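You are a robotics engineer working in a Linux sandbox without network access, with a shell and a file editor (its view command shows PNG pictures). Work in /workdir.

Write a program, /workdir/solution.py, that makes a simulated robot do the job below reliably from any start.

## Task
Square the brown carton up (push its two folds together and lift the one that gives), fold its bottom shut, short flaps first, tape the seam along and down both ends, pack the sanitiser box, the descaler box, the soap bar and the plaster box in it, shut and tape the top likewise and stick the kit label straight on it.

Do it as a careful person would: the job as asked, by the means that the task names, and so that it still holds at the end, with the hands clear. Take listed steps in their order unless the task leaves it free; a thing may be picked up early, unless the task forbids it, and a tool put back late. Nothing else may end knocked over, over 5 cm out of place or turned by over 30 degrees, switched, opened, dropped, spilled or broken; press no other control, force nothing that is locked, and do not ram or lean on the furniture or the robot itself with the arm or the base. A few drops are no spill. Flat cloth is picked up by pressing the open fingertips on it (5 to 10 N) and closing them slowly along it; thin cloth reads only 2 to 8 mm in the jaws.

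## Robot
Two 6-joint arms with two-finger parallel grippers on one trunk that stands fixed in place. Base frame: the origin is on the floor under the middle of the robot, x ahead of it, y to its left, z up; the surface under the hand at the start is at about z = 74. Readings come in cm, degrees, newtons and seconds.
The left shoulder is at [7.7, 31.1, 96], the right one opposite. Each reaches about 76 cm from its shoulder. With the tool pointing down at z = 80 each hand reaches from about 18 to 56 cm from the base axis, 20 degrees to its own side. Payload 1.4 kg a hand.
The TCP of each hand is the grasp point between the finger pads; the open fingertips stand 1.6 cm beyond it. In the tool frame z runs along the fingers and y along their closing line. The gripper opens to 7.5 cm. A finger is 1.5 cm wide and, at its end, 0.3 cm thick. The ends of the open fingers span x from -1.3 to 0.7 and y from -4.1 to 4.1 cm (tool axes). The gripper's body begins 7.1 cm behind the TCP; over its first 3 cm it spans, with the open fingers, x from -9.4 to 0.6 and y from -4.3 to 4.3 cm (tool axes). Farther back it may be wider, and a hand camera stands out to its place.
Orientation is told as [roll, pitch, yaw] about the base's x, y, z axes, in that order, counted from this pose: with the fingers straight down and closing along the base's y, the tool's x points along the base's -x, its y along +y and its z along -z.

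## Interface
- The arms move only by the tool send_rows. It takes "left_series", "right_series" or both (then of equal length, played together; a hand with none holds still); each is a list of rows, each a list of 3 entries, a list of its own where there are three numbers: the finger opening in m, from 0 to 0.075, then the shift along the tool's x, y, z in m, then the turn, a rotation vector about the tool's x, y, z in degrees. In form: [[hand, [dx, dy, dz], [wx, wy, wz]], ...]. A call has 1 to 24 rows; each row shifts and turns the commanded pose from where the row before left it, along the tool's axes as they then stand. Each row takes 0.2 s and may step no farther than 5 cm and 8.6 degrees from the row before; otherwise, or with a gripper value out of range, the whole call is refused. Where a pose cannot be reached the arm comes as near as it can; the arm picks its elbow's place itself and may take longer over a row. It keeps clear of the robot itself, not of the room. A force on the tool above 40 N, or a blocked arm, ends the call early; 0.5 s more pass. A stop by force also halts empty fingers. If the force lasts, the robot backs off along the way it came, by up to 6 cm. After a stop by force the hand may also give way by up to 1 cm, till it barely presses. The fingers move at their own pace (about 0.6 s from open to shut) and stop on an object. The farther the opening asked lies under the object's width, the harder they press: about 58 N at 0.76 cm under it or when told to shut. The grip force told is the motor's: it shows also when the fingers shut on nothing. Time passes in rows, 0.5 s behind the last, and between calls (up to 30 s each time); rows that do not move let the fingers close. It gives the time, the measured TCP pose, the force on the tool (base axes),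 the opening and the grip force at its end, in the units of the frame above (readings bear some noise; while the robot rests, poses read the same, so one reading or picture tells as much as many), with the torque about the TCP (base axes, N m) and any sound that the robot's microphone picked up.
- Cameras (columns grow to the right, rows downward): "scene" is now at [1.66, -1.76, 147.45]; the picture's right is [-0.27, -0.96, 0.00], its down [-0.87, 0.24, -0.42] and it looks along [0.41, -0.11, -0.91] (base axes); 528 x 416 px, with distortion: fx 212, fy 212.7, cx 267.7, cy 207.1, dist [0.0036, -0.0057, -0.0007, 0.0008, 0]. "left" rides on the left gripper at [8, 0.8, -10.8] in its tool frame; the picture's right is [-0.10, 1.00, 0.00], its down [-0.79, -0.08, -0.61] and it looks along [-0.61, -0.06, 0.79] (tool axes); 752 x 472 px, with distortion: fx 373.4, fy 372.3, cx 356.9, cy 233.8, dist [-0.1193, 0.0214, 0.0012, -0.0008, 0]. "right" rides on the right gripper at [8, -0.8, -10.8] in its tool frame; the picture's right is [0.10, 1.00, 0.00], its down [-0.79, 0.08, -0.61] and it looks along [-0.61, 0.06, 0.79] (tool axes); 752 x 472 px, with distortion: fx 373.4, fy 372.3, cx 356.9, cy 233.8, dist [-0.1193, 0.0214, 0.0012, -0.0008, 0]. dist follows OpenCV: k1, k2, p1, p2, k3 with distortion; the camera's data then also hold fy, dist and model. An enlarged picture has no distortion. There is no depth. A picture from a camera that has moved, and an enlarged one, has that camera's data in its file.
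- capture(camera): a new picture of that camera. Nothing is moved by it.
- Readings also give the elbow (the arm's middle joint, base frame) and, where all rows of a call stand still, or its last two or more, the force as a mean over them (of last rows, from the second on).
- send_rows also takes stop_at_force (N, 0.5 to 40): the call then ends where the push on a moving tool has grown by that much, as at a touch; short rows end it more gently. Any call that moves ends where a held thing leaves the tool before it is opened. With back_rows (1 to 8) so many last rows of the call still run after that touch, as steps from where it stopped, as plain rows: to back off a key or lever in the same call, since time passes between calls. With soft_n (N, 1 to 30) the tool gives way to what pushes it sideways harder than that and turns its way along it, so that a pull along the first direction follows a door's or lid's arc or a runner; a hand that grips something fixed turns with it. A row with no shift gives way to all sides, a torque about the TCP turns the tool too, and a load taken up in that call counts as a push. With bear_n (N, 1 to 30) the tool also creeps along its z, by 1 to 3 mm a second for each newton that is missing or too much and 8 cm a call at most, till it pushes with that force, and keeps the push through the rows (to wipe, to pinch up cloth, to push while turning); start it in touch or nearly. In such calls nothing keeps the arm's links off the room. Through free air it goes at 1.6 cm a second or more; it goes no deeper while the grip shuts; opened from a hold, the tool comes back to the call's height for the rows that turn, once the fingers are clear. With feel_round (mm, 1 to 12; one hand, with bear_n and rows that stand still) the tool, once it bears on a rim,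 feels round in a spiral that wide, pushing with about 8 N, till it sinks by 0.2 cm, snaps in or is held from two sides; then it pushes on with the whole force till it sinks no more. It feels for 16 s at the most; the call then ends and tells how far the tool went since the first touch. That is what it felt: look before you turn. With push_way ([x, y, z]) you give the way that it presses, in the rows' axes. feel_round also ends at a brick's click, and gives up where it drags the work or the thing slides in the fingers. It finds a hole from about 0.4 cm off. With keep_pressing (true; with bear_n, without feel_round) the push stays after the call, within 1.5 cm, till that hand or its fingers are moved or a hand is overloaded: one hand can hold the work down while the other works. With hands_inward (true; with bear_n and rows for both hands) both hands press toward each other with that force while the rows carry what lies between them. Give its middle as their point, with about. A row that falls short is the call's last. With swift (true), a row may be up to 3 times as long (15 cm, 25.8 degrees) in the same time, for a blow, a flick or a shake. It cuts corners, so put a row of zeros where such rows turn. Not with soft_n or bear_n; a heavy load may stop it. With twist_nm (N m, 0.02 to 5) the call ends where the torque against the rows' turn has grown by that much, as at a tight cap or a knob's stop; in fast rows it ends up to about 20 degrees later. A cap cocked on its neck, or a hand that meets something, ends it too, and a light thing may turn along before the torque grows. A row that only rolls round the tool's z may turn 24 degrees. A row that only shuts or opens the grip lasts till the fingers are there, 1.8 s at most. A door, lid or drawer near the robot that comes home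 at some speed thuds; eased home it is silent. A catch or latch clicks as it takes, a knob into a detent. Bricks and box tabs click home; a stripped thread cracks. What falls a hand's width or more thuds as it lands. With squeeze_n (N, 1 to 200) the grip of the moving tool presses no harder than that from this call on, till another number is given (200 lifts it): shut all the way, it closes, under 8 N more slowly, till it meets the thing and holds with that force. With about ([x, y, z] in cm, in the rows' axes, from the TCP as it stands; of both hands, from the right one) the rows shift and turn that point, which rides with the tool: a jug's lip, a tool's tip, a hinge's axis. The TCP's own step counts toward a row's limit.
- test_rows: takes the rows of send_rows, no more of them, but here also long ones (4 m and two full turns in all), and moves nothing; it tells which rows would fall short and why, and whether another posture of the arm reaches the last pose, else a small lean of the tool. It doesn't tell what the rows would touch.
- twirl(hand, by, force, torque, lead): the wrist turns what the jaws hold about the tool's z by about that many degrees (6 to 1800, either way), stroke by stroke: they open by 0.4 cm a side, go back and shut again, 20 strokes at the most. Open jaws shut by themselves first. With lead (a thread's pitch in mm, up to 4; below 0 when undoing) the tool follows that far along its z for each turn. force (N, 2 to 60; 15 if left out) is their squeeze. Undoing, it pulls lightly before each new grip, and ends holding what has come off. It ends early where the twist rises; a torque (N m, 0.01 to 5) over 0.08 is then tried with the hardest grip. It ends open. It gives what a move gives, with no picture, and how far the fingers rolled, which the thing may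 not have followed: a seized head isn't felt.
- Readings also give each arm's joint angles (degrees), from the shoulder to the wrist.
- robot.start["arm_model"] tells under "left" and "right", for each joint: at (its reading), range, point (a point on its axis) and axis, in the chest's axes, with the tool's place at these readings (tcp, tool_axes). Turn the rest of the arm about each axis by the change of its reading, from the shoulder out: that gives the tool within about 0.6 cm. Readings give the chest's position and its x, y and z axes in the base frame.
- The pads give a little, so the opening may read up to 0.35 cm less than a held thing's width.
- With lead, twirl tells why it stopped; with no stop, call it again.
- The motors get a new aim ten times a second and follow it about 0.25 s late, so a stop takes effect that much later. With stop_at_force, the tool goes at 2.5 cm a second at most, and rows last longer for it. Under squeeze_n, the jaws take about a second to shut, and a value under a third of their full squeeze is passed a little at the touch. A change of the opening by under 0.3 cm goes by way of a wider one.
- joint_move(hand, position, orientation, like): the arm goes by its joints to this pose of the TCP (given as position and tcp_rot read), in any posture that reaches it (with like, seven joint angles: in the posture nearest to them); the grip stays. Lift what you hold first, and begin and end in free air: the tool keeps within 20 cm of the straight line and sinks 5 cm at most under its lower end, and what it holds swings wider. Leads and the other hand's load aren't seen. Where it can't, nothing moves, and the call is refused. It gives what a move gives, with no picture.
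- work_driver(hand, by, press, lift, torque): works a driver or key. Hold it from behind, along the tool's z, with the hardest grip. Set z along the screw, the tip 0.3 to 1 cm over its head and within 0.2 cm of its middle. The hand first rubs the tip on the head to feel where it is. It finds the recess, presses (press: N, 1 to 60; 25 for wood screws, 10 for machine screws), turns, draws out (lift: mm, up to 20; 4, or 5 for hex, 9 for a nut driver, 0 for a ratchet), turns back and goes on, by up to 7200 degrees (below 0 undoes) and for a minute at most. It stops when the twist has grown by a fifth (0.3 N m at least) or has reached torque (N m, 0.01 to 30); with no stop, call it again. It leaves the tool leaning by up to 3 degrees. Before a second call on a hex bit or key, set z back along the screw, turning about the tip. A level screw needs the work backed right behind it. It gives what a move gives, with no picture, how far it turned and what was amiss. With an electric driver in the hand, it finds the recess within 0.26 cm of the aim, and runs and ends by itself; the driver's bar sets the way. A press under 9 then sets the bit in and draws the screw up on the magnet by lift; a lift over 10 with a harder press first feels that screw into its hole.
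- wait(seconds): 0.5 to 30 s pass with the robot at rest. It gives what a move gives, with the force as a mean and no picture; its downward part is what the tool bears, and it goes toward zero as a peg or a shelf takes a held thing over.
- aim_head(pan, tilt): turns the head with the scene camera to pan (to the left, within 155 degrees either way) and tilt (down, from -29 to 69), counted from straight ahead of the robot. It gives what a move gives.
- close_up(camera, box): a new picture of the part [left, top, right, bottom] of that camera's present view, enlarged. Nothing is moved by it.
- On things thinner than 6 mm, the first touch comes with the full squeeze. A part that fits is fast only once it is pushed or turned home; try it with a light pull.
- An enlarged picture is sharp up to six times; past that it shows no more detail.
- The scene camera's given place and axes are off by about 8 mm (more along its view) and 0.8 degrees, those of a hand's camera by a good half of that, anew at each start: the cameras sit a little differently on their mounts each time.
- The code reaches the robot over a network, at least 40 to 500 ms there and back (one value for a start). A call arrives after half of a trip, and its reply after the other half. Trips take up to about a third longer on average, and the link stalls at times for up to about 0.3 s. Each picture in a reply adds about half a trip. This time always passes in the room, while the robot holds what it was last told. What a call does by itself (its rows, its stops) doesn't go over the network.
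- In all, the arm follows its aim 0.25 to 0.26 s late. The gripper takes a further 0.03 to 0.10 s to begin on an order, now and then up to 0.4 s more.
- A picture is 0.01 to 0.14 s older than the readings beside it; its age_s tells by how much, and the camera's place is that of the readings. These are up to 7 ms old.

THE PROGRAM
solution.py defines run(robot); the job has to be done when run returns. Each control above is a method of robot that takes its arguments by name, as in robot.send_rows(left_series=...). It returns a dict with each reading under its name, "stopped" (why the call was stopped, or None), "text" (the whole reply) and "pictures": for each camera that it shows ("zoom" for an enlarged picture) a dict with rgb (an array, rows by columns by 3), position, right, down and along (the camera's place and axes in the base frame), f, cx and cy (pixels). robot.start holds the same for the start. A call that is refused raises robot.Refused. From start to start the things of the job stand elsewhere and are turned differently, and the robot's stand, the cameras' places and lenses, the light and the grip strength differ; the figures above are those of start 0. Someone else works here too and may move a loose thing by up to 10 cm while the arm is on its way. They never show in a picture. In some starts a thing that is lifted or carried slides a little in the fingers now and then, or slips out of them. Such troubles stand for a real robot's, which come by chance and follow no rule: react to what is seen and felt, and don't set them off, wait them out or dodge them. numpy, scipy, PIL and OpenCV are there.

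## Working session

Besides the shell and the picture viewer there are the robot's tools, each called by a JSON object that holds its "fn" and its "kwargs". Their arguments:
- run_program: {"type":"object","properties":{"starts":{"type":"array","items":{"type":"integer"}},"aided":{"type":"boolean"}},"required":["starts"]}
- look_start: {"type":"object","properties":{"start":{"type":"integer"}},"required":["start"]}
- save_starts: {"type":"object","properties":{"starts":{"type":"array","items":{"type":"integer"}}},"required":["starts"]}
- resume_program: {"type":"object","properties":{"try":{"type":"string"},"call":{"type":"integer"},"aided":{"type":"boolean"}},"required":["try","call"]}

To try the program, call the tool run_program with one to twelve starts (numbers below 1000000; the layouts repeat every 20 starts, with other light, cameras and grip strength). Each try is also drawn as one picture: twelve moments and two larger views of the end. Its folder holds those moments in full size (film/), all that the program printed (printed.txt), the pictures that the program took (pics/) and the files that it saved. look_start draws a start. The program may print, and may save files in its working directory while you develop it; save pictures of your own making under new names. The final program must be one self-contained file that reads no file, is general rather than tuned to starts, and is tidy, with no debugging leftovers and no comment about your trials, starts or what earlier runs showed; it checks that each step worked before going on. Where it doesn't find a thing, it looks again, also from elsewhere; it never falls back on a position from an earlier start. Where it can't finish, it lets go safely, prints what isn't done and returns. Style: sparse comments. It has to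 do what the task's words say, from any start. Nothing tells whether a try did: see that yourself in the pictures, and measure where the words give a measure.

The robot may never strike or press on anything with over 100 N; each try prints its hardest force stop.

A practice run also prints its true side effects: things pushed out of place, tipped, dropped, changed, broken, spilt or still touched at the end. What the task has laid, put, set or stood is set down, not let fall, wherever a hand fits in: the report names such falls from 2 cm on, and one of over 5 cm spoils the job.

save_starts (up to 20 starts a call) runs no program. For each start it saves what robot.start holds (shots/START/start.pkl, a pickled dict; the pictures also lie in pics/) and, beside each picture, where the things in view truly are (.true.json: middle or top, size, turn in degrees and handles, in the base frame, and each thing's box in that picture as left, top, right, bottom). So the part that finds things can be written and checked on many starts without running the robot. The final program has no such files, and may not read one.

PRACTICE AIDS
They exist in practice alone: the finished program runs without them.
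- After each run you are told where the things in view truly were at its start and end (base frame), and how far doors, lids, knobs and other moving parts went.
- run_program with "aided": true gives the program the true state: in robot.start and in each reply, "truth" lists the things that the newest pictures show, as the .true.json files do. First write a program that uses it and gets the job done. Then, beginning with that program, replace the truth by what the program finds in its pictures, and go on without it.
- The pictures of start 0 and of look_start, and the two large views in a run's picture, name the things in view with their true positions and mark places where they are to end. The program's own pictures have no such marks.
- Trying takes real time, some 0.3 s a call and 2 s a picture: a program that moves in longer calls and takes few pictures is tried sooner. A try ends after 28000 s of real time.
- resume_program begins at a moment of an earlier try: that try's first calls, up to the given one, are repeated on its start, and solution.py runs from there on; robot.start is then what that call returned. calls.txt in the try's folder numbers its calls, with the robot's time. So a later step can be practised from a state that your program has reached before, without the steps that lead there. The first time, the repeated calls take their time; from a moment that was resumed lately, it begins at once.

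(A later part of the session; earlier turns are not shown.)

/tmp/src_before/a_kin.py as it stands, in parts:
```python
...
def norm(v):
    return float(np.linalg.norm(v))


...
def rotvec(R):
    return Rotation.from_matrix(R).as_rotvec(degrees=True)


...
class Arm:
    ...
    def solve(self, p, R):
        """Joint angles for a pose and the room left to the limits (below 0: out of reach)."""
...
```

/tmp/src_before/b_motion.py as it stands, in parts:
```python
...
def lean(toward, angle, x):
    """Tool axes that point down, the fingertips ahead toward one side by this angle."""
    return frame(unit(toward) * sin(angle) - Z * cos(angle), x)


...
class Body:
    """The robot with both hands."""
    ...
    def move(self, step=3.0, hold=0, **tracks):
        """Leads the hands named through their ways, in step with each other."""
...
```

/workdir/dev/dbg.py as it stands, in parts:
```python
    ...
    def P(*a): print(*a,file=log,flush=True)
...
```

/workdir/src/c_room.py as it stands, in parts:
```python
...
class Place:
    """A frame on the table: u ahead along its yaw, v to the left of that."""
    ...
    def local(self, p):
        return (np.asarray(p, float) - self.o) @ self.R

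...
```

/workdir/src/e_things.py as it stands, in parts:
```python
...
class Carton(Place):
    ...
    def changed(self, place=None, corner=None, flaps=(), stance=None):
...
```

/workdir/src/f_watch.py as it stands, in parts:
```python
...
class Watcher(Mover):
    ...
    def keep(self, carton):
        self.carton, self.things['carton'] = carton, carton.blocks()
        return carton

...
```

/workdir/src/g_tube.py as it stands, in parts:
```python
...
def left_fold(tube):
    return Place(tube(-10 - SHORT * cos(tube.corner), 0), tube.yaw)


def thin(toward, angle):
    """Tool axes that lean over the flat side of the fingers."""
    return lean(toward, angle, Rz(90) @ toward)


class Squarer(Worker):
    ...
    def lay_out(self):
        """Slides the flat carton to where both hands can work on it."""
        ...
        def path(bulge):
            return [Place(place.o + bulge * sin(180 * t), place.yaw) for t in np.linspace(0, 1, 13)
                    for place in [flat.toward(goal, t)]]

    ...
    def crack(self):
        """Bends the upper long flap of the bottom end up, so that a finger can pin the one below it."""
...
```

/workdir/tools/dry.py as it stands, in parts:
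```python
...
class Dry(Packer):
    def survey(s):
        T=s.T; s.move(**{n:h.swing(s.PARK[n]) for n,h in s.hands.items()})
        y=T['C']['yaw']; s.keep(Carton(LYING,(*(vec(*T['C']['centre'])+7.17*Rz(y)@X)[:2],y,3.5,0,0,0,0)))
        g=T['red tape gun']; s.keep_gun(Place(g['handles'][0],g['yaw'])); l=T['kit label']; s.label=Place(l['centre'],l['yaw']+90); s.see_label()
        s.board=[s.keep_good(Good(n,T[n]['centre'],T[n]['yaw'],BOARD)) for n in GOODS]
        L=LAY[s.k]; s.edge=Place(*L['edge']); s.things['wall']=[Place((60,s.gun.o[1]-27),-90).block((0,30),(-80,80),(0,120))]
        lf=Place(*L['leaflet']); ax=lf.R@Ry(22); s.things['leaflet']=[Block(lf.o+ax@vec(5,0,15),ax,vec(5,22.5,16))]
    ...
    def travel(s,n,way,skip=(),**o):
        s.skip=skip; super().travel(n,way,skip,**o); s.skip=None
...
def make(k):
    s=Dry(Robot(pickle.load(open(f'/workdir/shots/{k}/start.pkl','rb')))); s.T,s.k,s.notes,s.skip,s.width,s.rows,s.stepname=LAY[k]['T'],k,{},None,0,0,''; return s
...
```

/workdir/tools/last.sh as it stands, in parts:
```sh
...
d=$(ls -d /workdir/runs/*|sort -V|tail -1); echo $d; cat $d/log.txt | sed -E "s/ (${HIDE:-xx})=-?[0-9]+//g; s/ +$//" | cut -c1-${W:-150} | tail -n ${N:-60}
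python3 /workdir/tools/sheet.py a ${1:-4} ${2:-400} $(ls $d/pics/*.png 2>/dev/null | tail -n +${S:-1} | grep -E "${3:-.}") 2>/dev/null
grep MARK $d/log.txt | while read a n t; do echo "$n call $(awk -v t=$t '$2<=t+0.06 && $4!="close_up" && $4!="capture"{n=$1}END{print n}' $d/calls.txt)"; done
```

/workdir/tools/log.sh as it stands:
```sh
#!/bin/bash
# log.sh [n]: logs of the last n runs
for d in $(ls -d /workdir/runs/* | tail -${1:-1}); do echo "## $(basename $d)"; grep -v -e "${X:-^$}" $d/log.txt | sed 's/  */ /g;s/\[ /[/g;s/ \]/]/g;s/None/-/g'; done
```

{"fn": "run_program", "kwargs": {"starts": [0,6,15,8], "aided": true}}

```text
start 0: the program ran to its end; ended at 192 s after 90 calls; force stops 0; side effects: none; picture: runs/101_start0/film.png
truly, at the start (base frame, cm): brown carton middle [42.5, -13.9, 74.2], turned -89.0 degrees; sanitiser box middle [44.4, 17.3, 76.6], turned -95.0 degrees; brown carton inside top [38.1, -14.0, 81.3], turned -89.0 degrees; descaler box middle [43.9, 5.3, 76.3], turned -90.0 degrees; soap bar middle [36.0, 17.7, 76.1], turned -95.0 degrees; plaster box middle [35.5, 5.7, 76.2], turned -90.0 degrees; kit label middle [56.8, 11.8, 81.5], turned -113.0 degrees; brown carton left bottom flap middle [34.2, -11.1, 74.8], turned to 0.0 degrees (shut 90.0, open 0.0); brown carton front bottom flap middle [33.9, -14.1, 74.2], turned to 0.0 degrees (shut 90.0, open 0.0); brown carton left wall middle [42.5, -10.9, 74.8], turned to 2.0 degrees (shut 90.0, open 0.0); brown carton back bottom flap middle [34.2, -28.1, 75.1], turned to 0.0 degrees (shut 90.0, open 0.0); brown carton back wall middle [42.8, -27.9, 75.1], turned to 178.0 degrees (shut 90.0, open 0.0); brown carton left top flap middle [50.7, -10.8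, 74.8], turned to 0.0 degrees (shut 90.0, open 0.0); brown carton front top flap middle [51.2, -13.8, 74.2], turned to 0.0 degrees (shut 90.0, open 0.0); brown carton back top flap middle [51.4, -27.8, 75.1], turned to 0.0 degrees (shut 90.0, open 0.0); stores board middle [40.0, 11.5, 74.4], turned -93.0 degrees
truly, at the end (base frame, cm): brown carton middle [46.1, -13.5, 74.2], turned -89.0 degrees; sanitiser box middle [44.4, 17.3, 76.6], turned -95.0 degrees; brown carton inside top [41.6, -13.6, 81.3], turned -89.0 degrees; descaler box middle [43.9, 5.3, 76.3], turned -90.0 degrees; soap bar middle [36.0, 17.7, 76.1], turned -95.0 degrees; plaster box middle [35.5, 5.7, 76.2], turned -90.0 degrees; kit label middle [56.8, 11.8, 81.5], turned -113.0 degrees; brown carton right bottom flap middle [38.0, -30.6, 74.4], turned to 0.0 degrees (shut 90.0, open 0.0); brown carton back bottom flap middle [37.6, -27.6, 75.1], turned to 0.0 degrees (shut 90.0, open 0.0); red tape gun middle [46.8, -57.0, 76.9], turned -20.0 degrees; brown carton right wall middle [46.3, -30.5, 74.4], turned to 2.0 degrees (shut 90.0, open 0.0); brown carton back wall middle [46.2, -27.5, 75.1], turned to 178.0 degrees (shut 90.0, open 0.0); brown carton back top flap middle [54.9, -27.4, 75.1], turned to 0.0 degrees (shut 90.0, open 0.0)
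truly, parts that move: brown carton left bottom flap turns from 90 (shut) to 0 (open) degrees: 0 at the start, 0 to 0.3 on the way, 0.3 at the end; brown carton front bottom flap turns from 90 (shut) to 0 (open) degrees: 0 at the start, 0 to 0.1 on the way, 0.1 at the end; brown carton left wall turns from 90 (shut) to 0 (open) degrees: 2 at the start, 2 to 2 on the way, 2 at the end; brown carton back bottom flap turns from 90 (shut) to 0 (open) degrees: 0 at the start, 0 to 0 on the way, 0 at the end; brown carton back wall turns from 90 (shut) to 0 (open) degrees: 178 at the start, 178 to 178 on the way, 178 at the end; brown carton left top flap turns from 90 (shut) to 0 (open) degrees: 0 at the start, 0 to 0 on the way, 0 at the end; brown carton front top flap turns from 90 (shut) to 0 (open) degrees: 0 at the start, 0 to 0 on the way, 0 at the end; brown carton back top flap turns from 90 (shut) to 0 (open) degrees: 0 at the start, 0 to 0 on the way, 0 at the end
crack, try 1: a move was stopped: stopped in row 11 (left hand): the arm was blocked (hand on something outside); the commanded pose is now the measured one
crack, try 2: a move was stopped: stopped in row 11 (left hand): the arm was blocked (hand on something outside); the commanded pose is now the measured one
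crack, try 3: a move was stopped: stopped in row 11 (left hand): the arm was blocked (hand on something outside); the commanded pose is now the measured one

start 6: the program ran to its end; ended at 185 s after 91 calls; force stops 3, the hardest at 49 N; side effects: none; picture: runs/101_start6/film.png
truly, at the start (base frame, cm): brown carton middle [40.2, -8.7, 74.2], turned -70.0 degrees; sanitiser box middle [37.6, 23.8, 76.6], turned -93.0 degrees; brown carton inside top [36.0, -10.3, 81.3], turned -70.0 degrees; descaler box middle [37.5, 11.8, 76.3], turned -88.0 degrees; soap bar middle [29.2, 23.8, 76.1], turned -93.0 degrees; plaster box middle [29.1, 11.8, 76.2], turned -88.0 degrees; kit label middle [54.9, 15.2, 81.5], turned -120.0 degrees; brown carton left bottom flap middle [31.4, -8.7, 74.8], turned to 0.0 degrees (shut 90.0, open 0.0); brown carton front bottom flap middle [32.1, -11.7, 74.2], turned to 0.0 degrees (shut 90.0, open 0.0); stores board middle [33.3, 17.8, 74.4], turned -91.0 degrees; brown carton left wall middle [39.2, -5.9, 74.8], turned to 2.0 degrees (shut 90.0, open 0.0); brown carton back bottom flap middle [36.9, -24.8, 75.1], turned to 0.0 degrees (shut 90.0, open 0.0); brown carton back wall middle [45.0, -21.9, 75.1], turned to 178.0 degrees (shut 90.0, open 0.0); brown carton left top flap middle [46.9, -3.1, 74.8], turned to 0.0 degrees (shut 90.0, open 0.0); brown carton front top flap middle [48.3, -5.8, 74.2], turned to 0.0 degrees (shut 90.0, open 0.0); label feeder middle [58.2, 13.3, 77.7], turned -120.0 degrees
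truly, at the end (base frame, cm): brown carton middle [45.0, -12.9, 74.2], turned -80.0 degrees; sanitiser box middle [37.6, 23.8, 76.6], turned -93.0 degrees; brown carton inside top [40.6, -13.7, 81.3], turned -80.0 degrees; descaler box middle [37.5, 11.8, 76.3], turned -88.0 degrees; soap bar middle [29.2, 23.8, 76.1], turned -93.0 degrees; plaster box middle [29.1, 11.8, 76.2], turned -88.0 degrees; kit label middle [54.9, 15.2, 81.5], turned -120.0 degrees; brown carton right bottom flap middle [39.7, -31.1, 74.4], turned to -0.0 degrees (shut 90.0, open 0.0); red tape gun middle [46.9, -51.7, 76.9], turned -4.0 degrees; stores board middle [33.3, 17.8, 74.4], turned -91.0 degrees; brown carton back bottom flap middle [38.8, -28.1, 75.1], turned to 0.0 degrees (shut 90.0, open 0.0); brown carton back wall middle [47.3, -26.7, 75.1], turned to 178.0 degrees (shut 90.0, open 0.0); brown carton front bottom flap middle [36.5, -14.4, 74.2], turned to 0.1 degrees (shut 90.0, open 0.0); brown carton back top flap middle [55.8, -25.3, 75.1], turned to 0.0 degrees (shut 90.0, open 0.0)
truly, parts that move: brown carton left bottom flap turns from 90 (shut) to 0 (open) degrees: 0 at the start, 0 to 0 on the way, 0 at the end; brown carton front bottom flap turns from 90 (shut) to 0 (open) degrees: 0 at the start, 0 to 0.1 on the way, 0.1 at the end; brown carton left wall turns from 90 (shut) to 0 (open) degrees: 2 at the start, 2 to 2 on the way, 2 at the end; brown carton back bottom flap turns from 90 (shut) to 0 (open) degrees: 0 at the start, 0 to 0 on the way, 0 at the end; brown carton back wall turns from 90 (shut) to 0 (open) degrees: 178 at the start, 178 to 178 on the way, 178 at the end; brown carton left top flap turns from 90 (shut) to 0 (open) degrees: 0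 at the start, 0 to 0 on the way, 0 at the end; brown carton front top flap turns from 90 (shut) to 0 (open) degrees: 0 at the start, 0 to 0.1 on the way, 0.1 at the end; brown carton back top flap turns from 90 (shut) to 0 (open) degrees: 0 at the start, 0 to 0 on the way, 0 at the end
crack, try 1: a move was stopped: stopped in row 15 (right hand): the force on the tool passed its limit at 49 N (the readings are from after the stop); the commanded pose is now the measured one
crack, try 2: a move was stopped: stopped in row 14 (right hand): the force on the tool passed its limit at 48 N (the readings are from after the stop); the commanded pose is now the measured one
crack, try 3: a move was stopped: stopped in row 15 (right hand): the force on the tool passed its limit at 49 N (the readings are from after the stop); the commanded pose is now the measured one

start 15: the program ran to its end; ended at 248 s after 111 calls; force stops 3, the hardest at 49 N; side effects: none; picture: runs/101_start15/film.png
truly, at the start (base frame, cm): brown carton middle [36.4, -11.2, 74.2], turned 14.0 degrees; sanitiser box middle [38.1, 30.1, 76.6], turned -95.0 degrees; brown carton inside top [37.5, -15.5, 81.3], turned 14.0 degrees; descaler box middle [37.6, 18.1, 76.3], turned -90.0 degrees; soap bar middle [29.7, 30.4, 76.1], turned -95.0 degrees; plaster box middle [29.2, 18.5, 76.2], turned -90.0 degrees; kit label middle [56.6, 21.0, 81.5], turned -119.0 degrees; stores board middle [33.6, 24.3, 74.4], turned -92.0 degrees; brown carton left top flap middle [31.5, -4.0, 74.8], turned to 0.0 degrees (shut 90.0, open 0.0); brown carton left wall middle [33.5, -11.9, 74.8], turned to 2.0 degrees (shut 90.0, open 0.0); brown carton front top flap middle [34.3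, -2.8, 74.2], turned to 0.0 degrees (shut 90.0, open 0.0); brown carton left bottom flap middle [35.5, -19.9, 74.8], turned to 0.0 degrees (shut 90.0, open 0.0); brown carton front bottom flap middle [38.5, -19.6, 74.2], turned to 0.0 degrees (shut 90.0, open 0.0); brown carton back top flap middle [47.8, 0.6, 75.1], turned to 0.0 degrees (shut 90.0, open 0.0); label feeder middle [59.9, 19.1, 77.7], turned -119.0 degrees; brown carton right top flap middle [50.9, 1.0, 74.4], turned to -0.0 degrees (shut 90.0, open 0.0)
truly, at the end (base frame, cm): brown carton middle [44.9, -7.4, 74.2], turned -77.0 degrees; sanitiser box middle [38.1, 30.1, 76.6], turned -95.0 degrees; brown carton inside top [40.6, -8.4, 81.3], turned -77.0 degrees; descaler box middle [37.6, 18.1, 76.3], turned -90.0 degrees; soap bar middle [29.7, 30.4, 76.1], turned -95.0 degrees; plaster box middle [29.2, 18.5, 76.2], turned -90.0 degrees; kit label middle [56.6, 21.0, 81.5], turned -119.0 degrees; red tape gun middle [46.0, -45.9, 76.9], turned 5.0 degrees; stores board middle [33.6, 24.3, 74.4], turned -92.0 degrees; brown carton right bottom flap middle [40.8, -25.9, 74.4], turned to 0.0 degrees (shut 90.0, open 0.0); brown carton back bottom flap middle [39.8, -23.0, 75.0], turned to 0.4 degrees (shut 90.0, open 0.0); brown carton back wall middle [48.2, -21.0, 75.1], turned to 178.0 degrees (shut 90.0, open 0.0)
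truly, parts that move: brown carton left top flap turns from 90 (shut) to 0 (open) degrees: 0 at the start, 0 to 0 on the way, 0 at the end; brown carton left wall turns from 90 (shut) to 0 (open) degrees: 2 at the start, 2 to 2 on the way, 2 at the end; brown carton front top flap turns from 90 (shut) to 0 (open) degrees: 0 at the start, 0 to 0.1 on the way, 0.1 at the end; brown carton left bottom flap turns from 90 (shut) to 0 (open) degrees: 0 at the start, 0 to 0 on the way, 0 at the end; brown carton front bottom flap turns from 90 (shut) to 0 (open) degrees: 0 at the start, 0 to 0.2 on the way, 0.2 at the end; brown carton back top flap turns from 90 (shut) to 0 (open) degrees: 0 at the start, -1.2 to 0.7 on the way, -1.1 at the end; brown carton right top flap turns from 90 (shut) to 0 (open) degrees: -0 at the start, -0.2 to 0.1 on the way, 0.1 at the end; brown carton back bottom flap turns from 90 (shut) to 0 (open) degrees: 0 at the start, 0 to 0.6 on the way, 0.4 at the end
crack, try 1: a move was stopped: stopped in row 17 (right hand): the force on the tool passed its limit at 47 N (the readings are from after the stop); the commanded pose is now the measured one
crack, try 2: a move was stopped: stopped in row 15 (right hand): the force on the tool passed its limit at 49 N (the readings are from after the stop); the commanded pose is now the measured one
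crack, try 3: a move was stopped: stopped in row 17 (right hand): the force on the tool passed its limit at 44 N (the readings are from after the stop); the commanded pose is now the measured one

start 8: the program ran to its end; ended at 251 s after 122 calls; force stops 0; side effects: none; picture: runs/101_start8/film.png
truly, at the start (base frame, cm): brown carton middle [42.1, -5.4, 74.2], turned -86.0 degrees; sanitiser box middle [29.5, 15.9, 76.6], turned 74.0 degrees; brown carton inside top [37.6, -5.7, 81.3], turned -86.0 degrees; descaler box middle [32.4, 27.5, 76.3], turned 78.0 degrees; soap bar middle [37.7, 13.9, 76.1], turned 74.0 degrees; plaster box middle [40.6, 25.5, 76.2], turned 78.0 degrees; kit label middle [51.8, 15.1, 81.5], turned -97.0 degrees; stores board middle [35.0, 20.7, 74.4], turned 76.0 degrees; brown carton front bottom flap middle [33.4, -5.9, 74.2], turned to 0.0 degrees (shut 90.0, open 0.0); brown carton left bottom flap middle [33.6, -2.9, 74.8], turned to 0.0 degrees (shut 90.0, open 0.0); brown carton back bottom flap middle [34.3, -19.9, 75.1], turned to 0.0 degrees (shut 90.0, open 0.0); brown carton left wall middle [41.9, -2.4, 74.8], turned to 2.0 degrees (shut 90.0, open 0.0); brown carton back wall middle [42.9, -19.3, 75.1], turned to 178.0 degrees (shut 90.0, open 0.0); brown carton left top flap middle [50.1, -1.9, 74.8], turned to 0.0 degrees (shut 90.0, open 0.0); brown carton front top flap middle [50.7, -4.8, 74.2], turned to 0.0 degrees (shut 90.0, open 0.0); brown carton back top flap middle [51.6, -18.8, 75.1], turned to 0.0 degrees (shut 90.0, open 0.0)
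truly, at the end (base frame, cm): brown carton middle [44.7, -44.6, 82.1], turned 71.0 degrees; sanitiser box middle [29.5, 15.9, 76.6], turned 74.0 degrees; descaler box middle [32.4, 27.5, 76.3], turned 78.0 degrees; soap bar middle [37.7, 13.9, 76.1], turned 74.0 degrees; plaster box middle [40.6, 25.5, 76.2], turned 78.0 degrees; kit label middle [51.8, 15.1, 81.5], turned -97.0 degrees; brown carton left top flap middle [37.2, -41.0, 90.4], turned to -1.0 degrees (shut 90.0, open 0.0); brown carton left wall middle [45.0, -43.6, 90.3], turned to 52.0 degrees (shut 90.0, open 0.0); brown carton front top flap middle [36.5, -41.8, 82.2], turned to 1.2 degrees (shut 90.0, open 0.0); brown carton left bottom flap middle [52.8, -46.2, 89.9], turned to 6.1 degrees (shut 90.0, open 0.0); brown carton back top flap middle [41.1, -28.3, 82.3], turned to 0.8 degrees (shut 90.0, open 0.0); red tape gun middle [44.0, -49.6, 76.9], turned -18.0 degrees; brown carton front bottom flap middle [52.9, -47.4, 82.1], turned to -1.6 degrees (shut 90.0, open 0.0); brown carton back wall middle [49.3, -31.0, 82.4], turned to 128.0 degrees (shut 90.0, open 0.0); brown carton right top flap middle [41.1, -29.4, 74.2], turned to 1.2 degrees (shut 90.0, open 0.0); brown carton right wall middle [48.9, -32.0, 74.2], turned to 52.0 degrees (shut 90.0, open 0.0)
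truly, parts that move: brown carton front bottom flap turns from 90 (shut) to 0 (open) degrees: 0 at the start, -5.7 to 4 on the way, -1.6 at the end; brown carton left bottom flap turns from 90 (shut) to 0 (open) degrees: 0 at the start, 0 to 21 on the way, 6.1 at the end; brown carton back bottom flap turns from 90 (shut) to 0 (open) degrees: 0 at the start, -45.6 to 0.3 on the way, -22 at the end; brown carton left wall turns from 90 (shut) to 0 (open) degrees: 2 at the start, 2 to 107.5 on the way, 52 at the end; brown carton back wall turns from 90 (shut) to 0 (open) degrees: 178 at the start, 72.5 to 178 on the way, 128 at the end; brown carton left top flap turns from 90 (shut) to 0 (open) degrees: 0 at the start, -1.1 to 0 on the way, -1 at the end; brown carton front top flap turns from 90 (shut) to 0 (open) degrees: 0 at the start, -3.8 to 13.6 on the way, 1.2 at the end; brown carton back top flap turns from 90 (shut) to 0 (open) degrees: 0 at the start, -0.5 to 1 on the way, 0.8 at the end
true up, try 1: the carton has not come square
true up, try 2: the left hand cannot reach [38. 10. 99.]
true up, try 3: the left hand cannot reach [38. 10. 99.]
```

```bash
cd /workdir; X="box#\|bar#\|label#\|gun#" tools/log.sh 4 | cut -c1-190
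```

```text
## 101_start0
== 0 survey call 0 t 0
 flat#10 lyi [42 -21 -90 4 0 0 0 0] m=0.95 err [0.1 0.3 -0.1] 1.2 2.0 [-, 0, -, 0]
== 1 choose_spot call 25 t 33
== 2 crack call 26 t 34
 flat#17 lyi [42 -21 -90 4 0 0 0 0] m=0.95 err [0.1 0.3 -0.1] 1.3 2.0 [-, 0, -, 0]
 flat#19 lyi [46 -20 -90 4 0 0 0 0] m=0.95 err [0.2 0.3 -0.1] 1.0 2.0 [-, 0, -, 0]
 45 L [45.6 -19.2 76.1] err [-0.2 -0.1 -0.4] [0. 0. 0.] F [-0. -1. 1.] o 0.0 bw=178 C[46.5 -19. 72.] -89 up[1. 0. -0.]
!! crack, try 1: a move was stopped: stopped in row 11 (left hand): the arm was blocked (hand on something outside); the commanded pose is now the measured one
 flat#21 lyi [46 -20 -91 4 0 0 0 0] m=0.95 err [-0. 0.4 -0.1] 1.3 2.0 [-, 0, -, -]
 63 L [45.5 -19.2 76.3] err [-0.1 -0.4 0.2] [-1. -0. -0.] F [-0. 1. 3.] o 0.0 bw=178 C[46.4 -18.8 71.9] -89 up[1. 0. 0.]
!! crack, try 2: a move was stopped: stopped in row 11 (left hand): the arm was blocked (hand on something outside); the commanded pose is now the measured one
 flat#23 lyi [46 -20 -91 4 0 0 0 0] m=0.95 err [0.1 0.5 -0.1] 1.3 2.0 [-, 0, -, -]
 81 L [45.3 -19.3 76.3] err [-0.3 -0.1 0.2] [-0. -0. -0.] F [-2. 1. 3.] o 0.01 bw=178 C[46.3 -19.1 71.9] -89 up[1. 0. -0.]
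!! crack, try 3: a move was stopped: stopped in row 11 (left hand): the arm was blocked (hand on something outside); the commanded pose is now the measured one
GAVE UP 'crack' failed 3 times
== end call 90 t 192
## 101_start15
== 0 survey call 0 t 0
 flat#10 lyi [43 -9 14 4 0 0 0 0] m=0.95 err [0.1 -0. -0.] 0.4 2.0 [0, -, -, 0]
== 1 choose_spot call 25 t 28
== 2 crack call 26 t 30
 flat#17 lyi [43 -10 14 4 0 0 0 0] m=0.95 err [0.1 0. -0.] 0.5 2.0 [0, -, -, 0]
 flat#19 lyi [39 -13 -34 4 0 0 0 0] m=0.95 err [0. 0.1 -0.] 0.5 2.0 [0, 0, -, 0]
 flat#21 lyi [45 -14 -66 4 0 0 0 0] m=0.95 err [-0.1 0.2 -0.1] 0.6 2.0 [-, 0, -, -]
 flat#23 lyi [46 -14 -78 4 0 0 0 0] m=0.95 err [-0.2 0.2 -0.1] 0.5 2.0 [-, 0, -, -]
 68 R [34.5 -21.7 75.1] err [-1.4 -0.3 0.6] [-1. 13. 0.] F [-1. -2. 1.] o 0.0 bw=178 C[46.4 -13.8 73.3] -69 up[1. 0.2 0.2]
!! crack, try 1: a move was stopped: stopped in row 17 (right hand): the force on the tool passed its limit at 47 N (the readings are from after the stop); the commanded pose is now the meas
 flat#25 lyi [46 -14 -78 4 0 0 0 0] m=0.95 err [-0.2 0.2 -0.1] 0.5 2.0 [-, 0, -, -]
 86 R [34.7 -21.9 75.1] err [-2. -0.5 0.6] [-3. 17. 0.] F [-2. -1. 1.] o 0.0 bw=178 C[46.4 -13.8 73.3] -69 up[1. 0.2 0.2]
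!! crack, try 2: a move was stopped: stopped in row 15 (right hand): the force on the tool passed its limit at 49 N (the readings are from after the stop); the commanded pose is now the meas
 flat#27 lyi [46 -15 -78 4 0 0 0 0] m=0.95 err [-0.3 0.2 -0.1] 0.6 2.0 [-, 0, -, -]
 104 R [34.7 -22. 75.1] err [-1. -0.2 0.7] [-1. 11. 0.] F [-2. -1. 0.] o 0.0 bw=178 C[46.5 -13.8 73.3] -69 up[1. 0.2 0.2]
!! crack, try 3: a move was stopped: stopped in row 17 (right hand): the force on the tool passed its limit at 44 N (the readings are from after the stop); the commanded pose is now the meas
GAVE UP 'crack' failed 3 times
== end call 111 t 248
## 101_start6
== 0 survey call 0 t 0
 flat#10 lyi [43 -16 -70 4 0 0 0 0] m=0.95 err [-0.5 0.1 -0.1] -0.1 2.0 [-, 0, -, 0]
== 1 choose_spot call 25 t 27
== 2 crack call 26 t 28
 flat#17 lyi [43 -16 -70 4 0 0 0 0] m=0.95 err [-0.5 0.1 -0.1] -0.1 2.0 [-, 0, -, 0]
 flat#19 lyi [46 -20 -80 4 0 0 0 0] m=0.95 err [-0.5 -0. -0.1] -0.0 2.0 [-, 0, -, 0]
 48 R [34. -26.6 75.1] err [-1.9 -0.2 1.] [-2. 17. 1.] F [-1. 0. 1.] o 0.0 bw=178 C[45.9 -18.4 71.9] -80 up[1. 0.2 0.]
!! crack, try 1: a move was stopped: stopped in row 15 (right hand): the force on the tool passed its limit at 49 N (the readings are from after the stop); the commanded pose is now the meas
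 flat#21 lyi [46 -20 -81 4 0 0 0 0] m=0.95 err [-0.4 -0. -0.1] 0.3 2.0 [-, 0, -, 0]
 66 R [34.4 -27.1 75.1] err [-1.9 -0.3 1.1] [-3. 20. 1.] F [-2. -0. 1.] o 0.0 bw=178 C[45.9 -18.5 72.] -81 up[1. 0.2 0.]
!! crack, try 2: a move was stopped: stopped in row 14 (right hand): the force on the tool passed its limit at 48 N (the readings are from after the stop); the commanded pose is now the meas
 flat#23 lyi [46 -20 -80 4 0 0 0 0] m=0.95 err [-0.4 -0.1 -0.1] 0.1 2.0 [-, 0, -, 0]
 84 R [34.5 -27.1 75.1] err [-1.9 -0.2 1.] [-2. 19. 1.] F [-2. -0. 1.] o 0.0 bw=178 C[45.9 -18.5 72.] -81 up[1. 0.2 0.]
!! crack, try 3: a move was stopped: stopped in row 15 (right hand): the force on the tool passed its limit at 49 N (the readings are from after the stop); the commanded pose is now the meas
GAVE UP 'crack' failed 3 times
== end call 91 t 185
## 101_start8
== 0 survey call 0 t 0
 flat#10 lyi [43 -12 -87 4 0 0 0 0] m=0.95 err [-0.1 0. -0.1] 0.2 2.0 [-, 0, -, -]
== 1 choose_spot call 25 t 28
== 2 crack call 26 t 30
 flat#17 lyi [43 -12 -87 4 0 0 0 0] m=0.95 err [-0.1 0. -0.1] 0.2 2.0 [-, 0, -, -]
 flat#19 lyi [47 -18 -90 4 0 0 0 0] m=0.95 err [-0.1 -0. -0.1] 0.5 2.0 [-, 0, -, -]
 see#21 lyi [47 -18 -90 4 0 -21 0 0] m=0.96 err [-0.2 0.1 -0.2] 0.6 2.0 [-, -22, 0, -]
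== 3 open_up call 55 t 106
 see#22 lyi [47 -18 -90 4 0 -21 0 0] m=0.96 err [-0.2 0.1 -0.2] 0.6 2.0 [-, -22, 0, -]
 see#24 lyi [47 -15 -90 52 0 -21 0 0] m=0.95 err [0.2 0.1 -0.2] 0.1 51.19999999999999 [-, -22, 0, -]
== 4 stand call 76 t 159
 see#25 lyi [47 -15 -89 52 0 -22 0 0] m=0.95 err [0.2 0.1 -0.2] 0.0 51.19999999999999 [-, -22, 0, -]
 see#27 inv [42 -20 -25 48 0 -23 0 0] m=0.94 err [0.2 -0.2 -0.1] 0.6 48.8 [0, -23, 0, 0]
== 5 true_up call 94 t 199
 see#28 inv [42 -20 -25 48 0 -23 0 0] m=0.94 err [0.2 -0.2 -0.1] 0.6 48.8 [0, -23, 0, 0]
 97 L [-0.3 9.5 26.8] err [-0.3 0.1 -0.5] [1. 0. -0.] F [-1. 2. -1.] o 3.95 bbf=-23 bw=131 lw=49 rw=49 C[42.2 -20.6 86.2] -39 up[-0. -0.1 -1.]
 98 R [-15.3 -5.3 30.2] err [-0.2 -0.1 0.1] [0. 1. 1.] F [-0. 1. 1.] o 4.0 bbf=-23 bw=131 lw=49 rw=49 C[42.2 -20.6 86.2] -39 up[-0. -0.1 -1.]
 100 L [5.8 7.2 21.5] err [-0.3 -0.2 -0.6] [0. 0. 0.] F [-3. 3. 1.] o 3.95 bbf=-23 bw=129 lw=51 rw=51 C[43.8 -21.2 86.1] -36 up[0. -0. -1.]
 100 R [-11.8 -5.3 21.8] err [-0.3 -0.4 -0.3] [-1. 1. -0.] F [0. 0. -0.] o 4.0
 101 L [5.8 7.2 21.5] err [0.4 -0.2 0.7] [-1. -1. 0.] F [-2. 2. 0.] o 3.98 bbf=-22 bw=129 lw=51 rw=51 C[43.4 -21.4 86.2] -41 up[0. 0. -1.]
 101 R [-11.8 -5.3 21.8] err [0.2 0.3 -0.2] [0. -0. 1.] F [0. 1. 1.] o 4.0
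 102 L [5.8 7.2 21.5] err [0.3 -0.2 0.6] [-1. -1. 0.] F [-2. 2. 0.] o 3.98 bbf=-22 bw=129 lw=51 rw=51 C[43.4 -21.4 86.2] -41 up[0. 0. -1.]
 102 R [-11.8 -5.3 21.8] err [0.2 0.3 -0.2] [0. -0. 0.] F [0. 1. -0.] o 4.0
 103 L [5.8 7.2 21.5] err [0.5 -0.5 0.9] [-4. 1. 2.] F [-1. -2. -0.] o 0.31 bbf=-30 lbf=4 lw=24 bw=156 rw=24 C[44.5 -22.8 86.5] -51 up[0. 0. -1.]
 103 R [-11.8 -5.3 21.8] err [-0.3 0.7 -0.2] [1. 0. 2.] F [-2. 3. 2.] o 1.26
 104 L [-4.3 8.8 21.4] err [1.7 2.5 2.3] [-1. -5. 4.] F [5. 9. 4.] o 0.31 bbf=-32 lbf=21 lw=106 bw=74 ftf=14 rw=106 C[46.1 -18.7 86.8] -16 up[0.1 0.1 -1.]
 104 R [-1.5 -3.5 21.8] err [-2.9 -1.8 -0.9] [-1. 8. 2.] F [-8. -9. 6.] o 0.28
 106 L [1. 11.3 21.4] err [1. 0.5 1.6] [-1. -4. 1.] F [-2. 2. 1.] o 0.26 bbf=-31 lbf=18 fbf=-6 bw=101 lw=79 rw=79 C[46.1 -20.3 86.8] -32 up[0. 0.1 -1.]
 106 R [-6.8 -5.9 21.8] err [-0.7 -0.6 -0.5] [1. 3. -1.] F [1. -1. 2.] o 0.28
 107 L [1. 11.3 21.4] err [-0.1 0.3 -0.4] [1. -0. -0.] F [-1. 2. -1.] o 3.96 bbf=-22 lbf=10 fbf=-6 bw=106 lw=74 rw=74 C[47.3 -20.1 86.2] -33 up[-0. 0. -1.]
 107 R [-6.8 -5.9 21.8] err [-0.6 -0.6 -0.5] [0. 2. -1.] F [1. 1. 1.] o 3.96
 108 L [-5.1 13.7 26.7] err [0. 0. 0.4] [0. -1. -1.] F [2. -1. 0.] o 3.96 lbf=6 lw=67 bbf=-22 bw=113 rw=67 C[40.6 -18.9 90.3] -47 up[-0.4 0.3 -0.9]
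 108 R [-10.3 -7.4 30.] err [0.2 0. 0.1] [0. -1. -0.] F [0. -0. -3.] o 3.96
 109 L [-42.7 51.9 28.] err [-0. -0. 0.1] [0. -1. 0.] F [0. -1. -1.] o 3.96 lbf=6 lw=66 bbf=-22 bw=114 rw=66 C[40.3 -19. 90.2] -46 up[-0.4 0.3 -0.9]
 110 R [-3.3 -33.5 28.] err [-0.1 -0.2 -0.2] [0. 1. -2.] F [-3. 0. -1.] o 3.96 lw=56 lbf=6 bw=124 bbf=-22 C[43. -37.4 84.7] 6 up[-0.8 0.6 -0.2]
 see#30 inv [42 -35 60 63 0 -38 0 -4] m=0.92 err [4.9 -6.1 -0.4] 52.6 [6, -, -, -]
!! true up, try 1: the carton has not come square
 112 L [63.2 54.8 28.1] err [-0.3 0.1 0.3] [0. -0. -0.] F [2. 0. 1.] o 3.96 lw=52 lbf=6 bw=128 C[46.9 -38.4 82.2] 68 up[-0.9 0.4 -0.]
 112 R [-18.3 8.1 27.8] err [-0.1 0.1 -0.1] [1. 1. 0.] F [-1. 1. -1.] o 3.96
 113 L [63. 54.8 28.4] err [-0.3 0.1 0.2] [0. -0. -0.] F [1. 0. 1.] o 3.96 lw=52 lbf=6 bw=128 C[46.9 -38.4 82.2] 68 up[-0.9 0.4 -0.]
 113 R [-18.4 8.2 27.6] err [-0.1 0.1 -0.2] [0. 1. -0.] F [-0. 2. -2.] o 3.96
 114 L [63.6 54.6 28.] err [-0.1 0.2 -0.1] [-0. 0. -0.] F [-1. 0. -2.] o 3.96 lw=52 lbf=6 bw=128 C[46.9 -38.4 82.2] 68 up[-0.9 0.4 -0.]
 115 R [-18.1 8. 28.] err [-0. 0.2 -0.1] [0. 1. -0.] F [-0. 0. -1.] o 3.96 lw=52 lbf=6 bw=128 C[46.9 -38.4 82.2] 68 up[-0.9 0.4 -0.]
 see#31 inv [44 -34 75 101 0 -2 0 9] m=0.92 err [1.2 -4. -0.6] 52.0 [6, -, -, -]
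!! true up, try 2: the left hand cannot reach [38. 10. 99.]
 117 L [73.4 38.6 27.9] err [0.2 0.1 -0.] [0. 0. 0.] F [0. 1. 1.] o 3.96 lw=52 lbf=6 bw=128 C[46.9 -38.4 82.2] 68 up[-0.9 0.4 -0.]
 117 R [-17.3 13.7 27.9] err [0.1 -0. 0.] [0. -0. 0.] F [-1. 1. -1.] o 3.96
 118 L [73.6 38.7 27.9] err [0.1 0. -0.] [0. -0. -0.] F [1. 0. 1.] o 3.96 lw=52 lbf=6 bw=128 C[46.9 -38.4 82.2] 68 up[-0.9 0.4 -0.]
 118 R [-17.2 13.6 27.9] err [0.1 0. -0.1] [0. 0. 0.] F [-1. 2. -2.] o 3.96
 see#32 inv [44 -34 75 100 0 -3 0 11] m=0.92 err [1.2 -3.7 -0.6] 52.0 [6, -, -, -]
!! true up, try 3: the left hand cannot reach [38. 10. 99.]
 120 L [74.2 38. 27.9] err [0. 0.1 -0.2] [-0. 0. -0.] F [1. 0. 1.] o 3.96 lw=52 lbf=6 bw=128 C[46.9 -38.4 82.2] 68 up[-0.9 0.4 -0.]
 120 R [-17. 14.1 27.8] err [0. 0. -0.2] [1. 1. 0.] F [-1. 0. -2.] o 3.96
 121 L [74.2 38.1 27.7] err [-0. 0.1 -0.3] [-0. 0. -0.] F [2. 1. 1.] o 3.96 lw=52 lbf=6 bw=128 C[46.9 -38.4 82.2] 68 up[-0.9 0.4 -0.]
 121 R [-16.9 14.1 27.6] err [0.1 0.1 -0.2] [0. 0. 0.] F [-1. 1. -2.] o 3.96
 122 L [73.8 37.7 28.] err [0. 0.1 -0.1] [-0. 0. -0.] F [-2. -1. -1.] o 3.96 lw=52 lbf=6 bw=128 C[46.9 -38.4 82.2] 68 up[-0.9 0.4 -0.]
GAVE UP 'true up' failed 3 times
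== end call 122 t 251
```

```bash
cd /workdir; ls runs/101_start6 runs/101_start6/film; sed -n '44,49p' runs/101_start6/calls.txt | cut -c1-300; cat > /tmp/c1.py <<'E'
import sys; sys.path.insert(0,'/workdir/tools'); from dry import *
for k,fl in ((0,(46,-20,-90)),(6,(46,-20,-80)),(15,(46,-14,-78)),(8,(47,-18,-90))):
    s=make(k); s.survey(); s.keep(s.carton.changed(Place(fl[:2],fl[2]))); s.lay_out=lambda:None; s.stepname='crack'
    old=s.play
    def play(plans,**o):
        old(plans,**o)
        for n,pl in plans.items():
            h=s.hands[n]; w,c,_=pl[-1]
            if norm(w.force)>2: print(k,n[0],len(pl),w.p,'q',h.arm.solve(w.p,w.R)[0].round(),'cmd',c[0],h.arm.solve(*c)[0].round(),'lead',round(norm(c[0]-w.p),1),round(norm(rotvec(c[1].T@w.R))),'lean',round(np.degrees(np.arccos(-w.R[2,2]))))
    s.play=play; s.crack()
E
python /tmp/c1.py
```

```text
runs/101_start6:
calls.txt
film
film.png
log.txt
looks.pkl
pics
printed.txt
solution.py
states.pkl

runs/101_start6/film:
00_0s.png
01_5s.png
02_25s.png
03_41s.png
04_55s.png
05_73s.png
06_91s.png
07_108s.png
08_122s.png
09_139s.png
10_169s.png
11_185s.png
44 75.4 s close_up
45 76.9 s send_rows
46 79.9 s send_rows
47 81.9 s send_rows
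48 85.4 s send_rows
49 86.8 s send_rows
0 l 11 [ 45.4 -19.1  76.3] q [51. 70. 51. 19. 90.  0.] cmd [ 40.2 -15.5  69. ] [52. 75. 53. 26. 88.  1.] lead 9.7 14 lean 40
0 r 7 [ 33.8 -24.8  75.4] q [  1.  25. 133.  22.  90.  91.] cmd [ 36.3 -24.7  75.6] [  2.  26. 132.  19.  90.  93.] lead 2.5 4 lean 0
0 r 15 [ 33.4 -24.8  75.2] q [  2.  20. 164. -33.  91.  92.] cmd [ 36.4 -24.4  77.2] [  3.  20. 163. -40.  91.  94.] lead 3.6 8 lean 30
0 r 12 [ 35.4 -24.8  80.2] q [  2.   4. 157. -11.  91.  92.] cmd [ 40.1 -24.3  84.4] [  2.   2. 154. -18.  90.  93.] lead 6.3 12 lean 30
6 l 11 [ 45.4 -19.1  76.3] q [51. 70. 51. 19. 90.  0.] cmd [ 40.1 -15.6  69. ] [53. 75. 54. 26. 88.  1.] lead 9.7 14 lean 40
6 r 7 [ 34.8 -26.9  75.4] q [ -2.  28. 129.  24.  90.  78.] cmd [ 37.  -26.5  75.5] [ -2.  28. 127.  21.  89.  79.] lead 2.2 4 lean 0
6 r 20 [ 34.3 -27.   75.1] q [ -9.  28. 165. -49.  78.  74.] cmd [ 36.  -26.3  76.7] [ -9.  28. 164. -54.  75.  75.] lead 2.5 6 lean 38
6 r 12 [ 36.3 -26.6  80.1] q [ -8.   9. 160. -26.  79.  76.] cmd [ 39.9 -26.1  83.7] [ -7.   7. 158. -31.  77.  78.] lead 5.2 9 lean 38
15 l 11 [ 45.5 -13.3  76.4] q [48. 67. 53. 30. 90. -0.] cmd [ 39.7 -10.1  69.5] [49. 72. 56. 36. 88.  1.] lead 9.6 14 lean 30
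15 r 7 [ 35.1 -21.3  75.4] q [  8.  29. 127.  25.  90.  86.] cmd [ 37.3 -20.6  75.6] [  9.  29. 125.  22.  90.  88.] lead 2.3 4 lean 0
15 r 20 [ 34.5 -21.4  75.1] q [  6.  28. 164. -50.  86.  85.] cmd [ 36.6 -20.4  77. ] [  6.  28. 164. -56.  84.  86.] lead 3.0 7 lean 38
15 r 12 [ 36.5 -21.   80.1] q [  7.  10. 159. -27.  87.  86.] cmd [ 40.4 -19.5  84.4] [  7.   8. 157. -33.  85.  88.] lead 5.9 11 lean 38
8 l 11 [ 46.4 -17.2  76.3] q [49. 67. 56. 16. 90. -0.] cmd [ 41.  -13.5  69.1] [51. 72. 59. 23. 88.  1.] lead 9.7 15 lean 40
8 r 7 [ 34.8 -22.8  75.4] q [  5.  27. 130.  23.  90.  95.] cmd [ 37.3 -22.8  75.6] [  5.  27. 129.  20.  90.  96.] lead 2.5 4 lean 0
8 r 15 [ 34.4 -22.8  75.2] q [  8.  21. 161. -31.  94.  97.] cmd [ 37.5 -22.2  77.3] [  8.  21. 160. -39.  94.  98.] lead 3.8 8 lean 30
8 r 12 [ 36.4 -22.8  80.2] q [  7.   6. 155. -11.  93.  96.] cmd [ 41.1 -21.9  84.6] [  7.   4. 152. -18.  92.  97.] lead 6.5 12 lean 30
```

View /workdir/runs/101_start6/film.png

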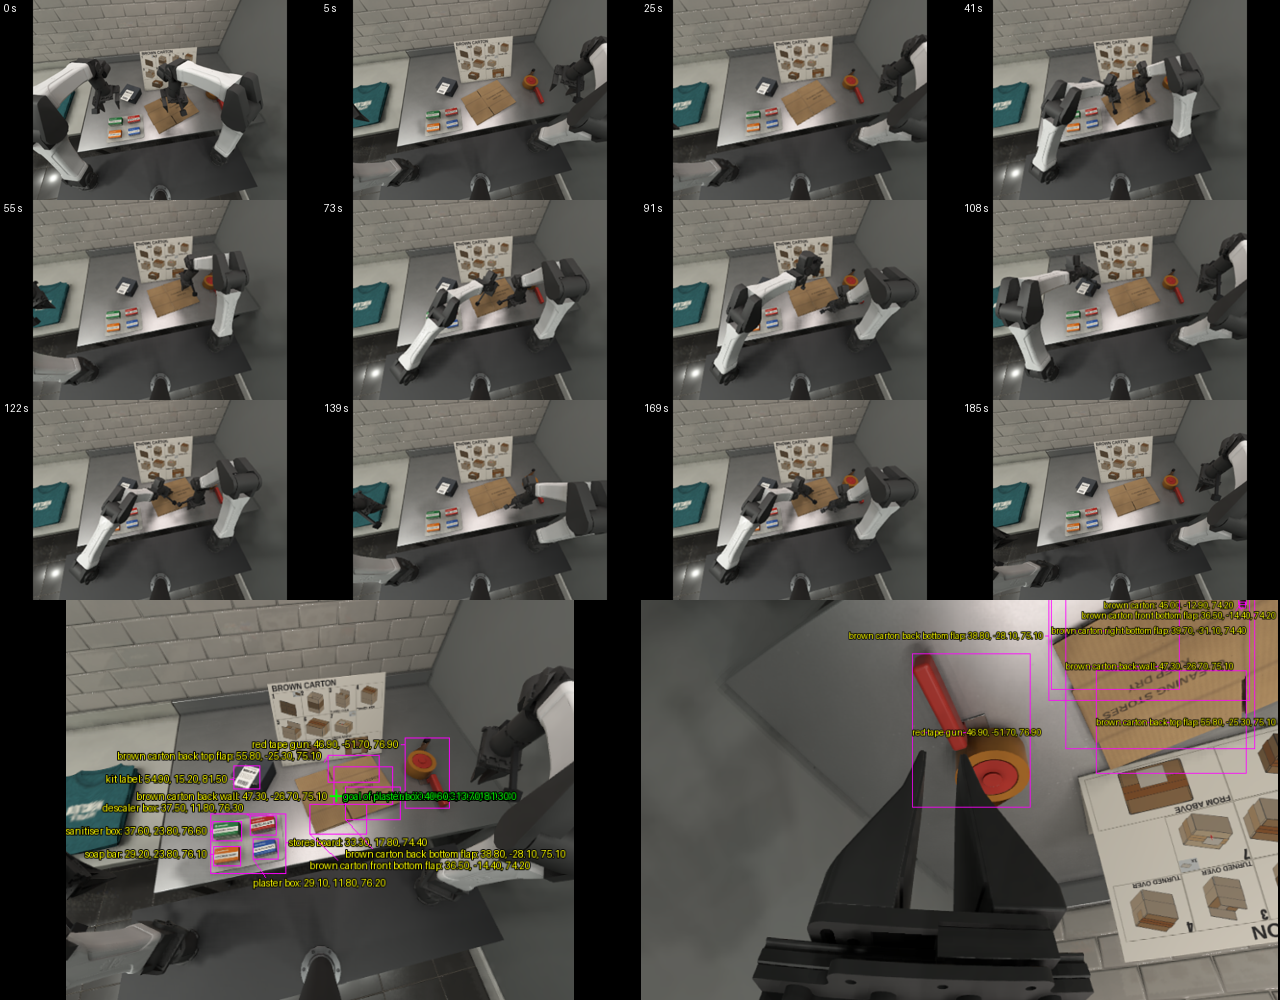

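```bash
cd /workdir; cat > dev/probe.py <<'E'
import numpy as np
def hook(S,G,P,wrap):
    globals().update({k:v for k,v in S.__dict__.items() if not k.startswith('__')})
    def after(s):
        s.lay_out(); at=left_fold(s.carton); L=s.left
        S.Arm.MOST_LEAD=30
        out=(at(17,0)-L.arm.base)*vec(1,1,0)
        for R,spot in (lean(out,40,-out),(17,0)),(lean(out,15,-out),(3,-4)),(thin(Rz(-20)@at.v,50),(16.5,-10.2)):
            s.travel(LEFT,tip(at(*spot,4),R,grip=0)); s.move(left=tip(at(*spot,1),R),step=1)
            try:
                for f in (6,9,10,11,12,13,14,15,16,17,18,20,23):
                    s.move(left=tip(at(*spot,1),R,-f*Z),step=1); c=L.command
                    last=(f,round(norm(c[0]-L.p),1),round(norm(rotvec(c[1].T@L.R)),1),L.arm.solve(*c)[0]-L.q,L.force,L.p-L.goal.p)
                    if last[1]>8: P('lead',*last)
            except Trouble as t: P('STOP',f,str(t)[20:90])
            s.move(left=[Way(L.p),Way(L.p+5*Z)])
        S.Arm.MOST_LEAD=8.5
        old=S.Body.play
        def play(s,plans,**o):
            n=len(next(iter(plans.values())))
            if list(plans)!=[RIGHT] or plans[RIGHT][-1][0].p[2]>81: return old(s,plans,**o)
            for i in range(0,n,3):
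                old(s,{k:v[i:i+3] for k,v in plans.items()},**o); h=s.right
                P('R',at.local(h.fingertip),'lean',round(np.degrees(np.arccos(-h.R[2,2]))),round(np.degrees(np.arccos(-h.goal.R[2,2]))),'F',h.force,'dq',h.arm.solve(*h.command)[0]-h.q)
        S.Body.play=play
        try: s.crack()
        except Trouble as t: P(t)
    G.after=after
E
cat > solution.py <<'E'
import sys
sys.path.insert(0,'/workdir/dev')
import dbg
def run(robot): dbg.run(robot,1,[],__import__('probe').hook)
E
```

```text
(no output)
```

{"fn": "resume_program", "kwargs": {"try": "101_start6", "call": 26, "aided": true}}

```text
start 6: the program ran to its end; ended at 149 s after 77 calls; force stops 1, the hardest at 42 N; side effects: none; picture: runs/102_start6/film.png
truly, at the start (base frame, cm): brown carton middle [40.2, -8.7, 74.2], turned -70.0 degrees; sanitiser box middle [37.6, 23.8, 76.6], turned -93.0 degrees; brown carton inside top [36.0, -10.3, 81.3], turned -70.0 degrees; descaler box middle [37.5, 11.8, 76.3], turned -88.0 degrees; soap bar middle [29.2, 23.8, 76.1], turned -93.0 degrees; plaster box middle [29.1, 11.8, 76.2], turned -88.0 degrees; kit label middle [54.9, 15.2, 81.5], turned -120.0 degrees; brown carton left bottom flap middle [31.4, -8.7, 74.8], turned to 0.0 degrees (shut 90.0, open 0.0); brown carton front bottom flap middle [32.1, -11.7, 74.2], turned to 0.0 degrees (shut 90.0, open 0.0); stores board middle [33.3, 17.8, 74.4], turned -91.0 degrees; brown carton left wall middle [39.2, -5.9, 74.8], turned to 2.0 degrees (shut 90.0, open 0.0); brown carton back bottom flap middle [36.9, -24.8, 75.1], turned to 0.0 degrees (shut 90.0, open 0.0); brown carton back wall middle [45.0, -21.9, 75.1], turned to 178.0 degrees (shut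 90.0, open 0.0); brown carton left top flap middle [46.9, -3.1, 74.8], turned to 0.0 degrees (shut 90.0, open 0.0); brown carton front top flap middle [48.3, -5.8, 74.2], turned to 0.0 degrees (shut 90.0, open 0.0); label feeder middle [58.2, 13.3, 77.7], turned -120.0 degrees
truly, at the end (base frame, cm): brown carton middle [45.0, -13.0, 74.2], turned -80.0 degrees; sanitiser box middle [37.6, 23.8, 76.6], turned -93.0 degrees; brown carton inside top [40.6, -13.8, 81.4], turned -80.0 degrees; descaler box middle [37.5, 11.8, 76.3], turned -88.0 degrees; soap bar middle [29.2, 23.8, 76.1], turned -93.0 degrees; plaster box middle [29.1, 11.8, 76.2], turned -88.0 degrees; kit label middle [54.9, 15.2, 81.5], turned -120.0 degrees; brown carton back bottom flap middle [38.8, -28.3, 75.0], turned to 0.5 degrees (shut 90.0, open 0.0); brown carton back wall middle [47.3, -26.8, 75.1], turned to 178.0 degrees (shut 90.0, open 0.0); brown carton left wall middle [44.5, -10.1, 74.8], turned to 2.0 degrees (shut 90.0, open 0.0); brown carton front bottom flap middle [36.5, -14.5, 74.2], turned to 0.2 degrees (shut 90.0, open 0.0); brown carton front top flap middle [53.5, -11.6, 74.2], turned to 0.1 degrees (shut 90.0, open 0.0); brown carton back top flap middle [55.9, -25.4, 75.1], turned to 0.0 degrees (shut 90.0, open 0.0); brown carton left bottom flap middle [36.3, -11.5, 74.8], turned to 0.1 degrees (shut 90.0, open 0.0); brown carton left top flap middle [52.6, -8.7, 74.8], turned to 0.0 degrees (shut 90.0, open 0.0); carton leaflet middle [71.5, -18.7, 87.3], turned -92.0 degrees
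truly, parts that move: brown carton left bottom flap turns from 90 (shut) to 0 (open) degrees: 0 at the start, 0 to 0.2 on the way, 0.1 at the end; brown carton front bottom flap turns from 90 (shut) to 0 (open) degrees: 0 at the start, 0 to 0.2 on the way, 0.2 at the end; brown carton left wall turns from 90 (shut) to 0 (open) degrees: 2 at the start, 2 to 2.1 on the way, 2 at the end; brown carton back bottom flap turns from 90 (shut) to 0 (open) degrees: 0 at the start, 0 to 0.5 on the way, 0.5 at the end; brown carton back wall turns from 90 (shut) to 0 (open) degrees: 178 at the start, 178 to 178 on the way, 178 at the end; brown carton left top flap turns from 90 (shut) to 0 (open) degrees: 0 at the start, 0 to 0 on the way, 0 at the end; brown carton front top flap turns from 90 (shut) to 0 (open) degrees: 0 at the start, 0 to 0.1 on the way, 0.1 at the end; brown carton back top flap turns from 90 (shut) to 0 (open) degrees: 0 at the start, 0 to 0 on the way, 0 at the end
```

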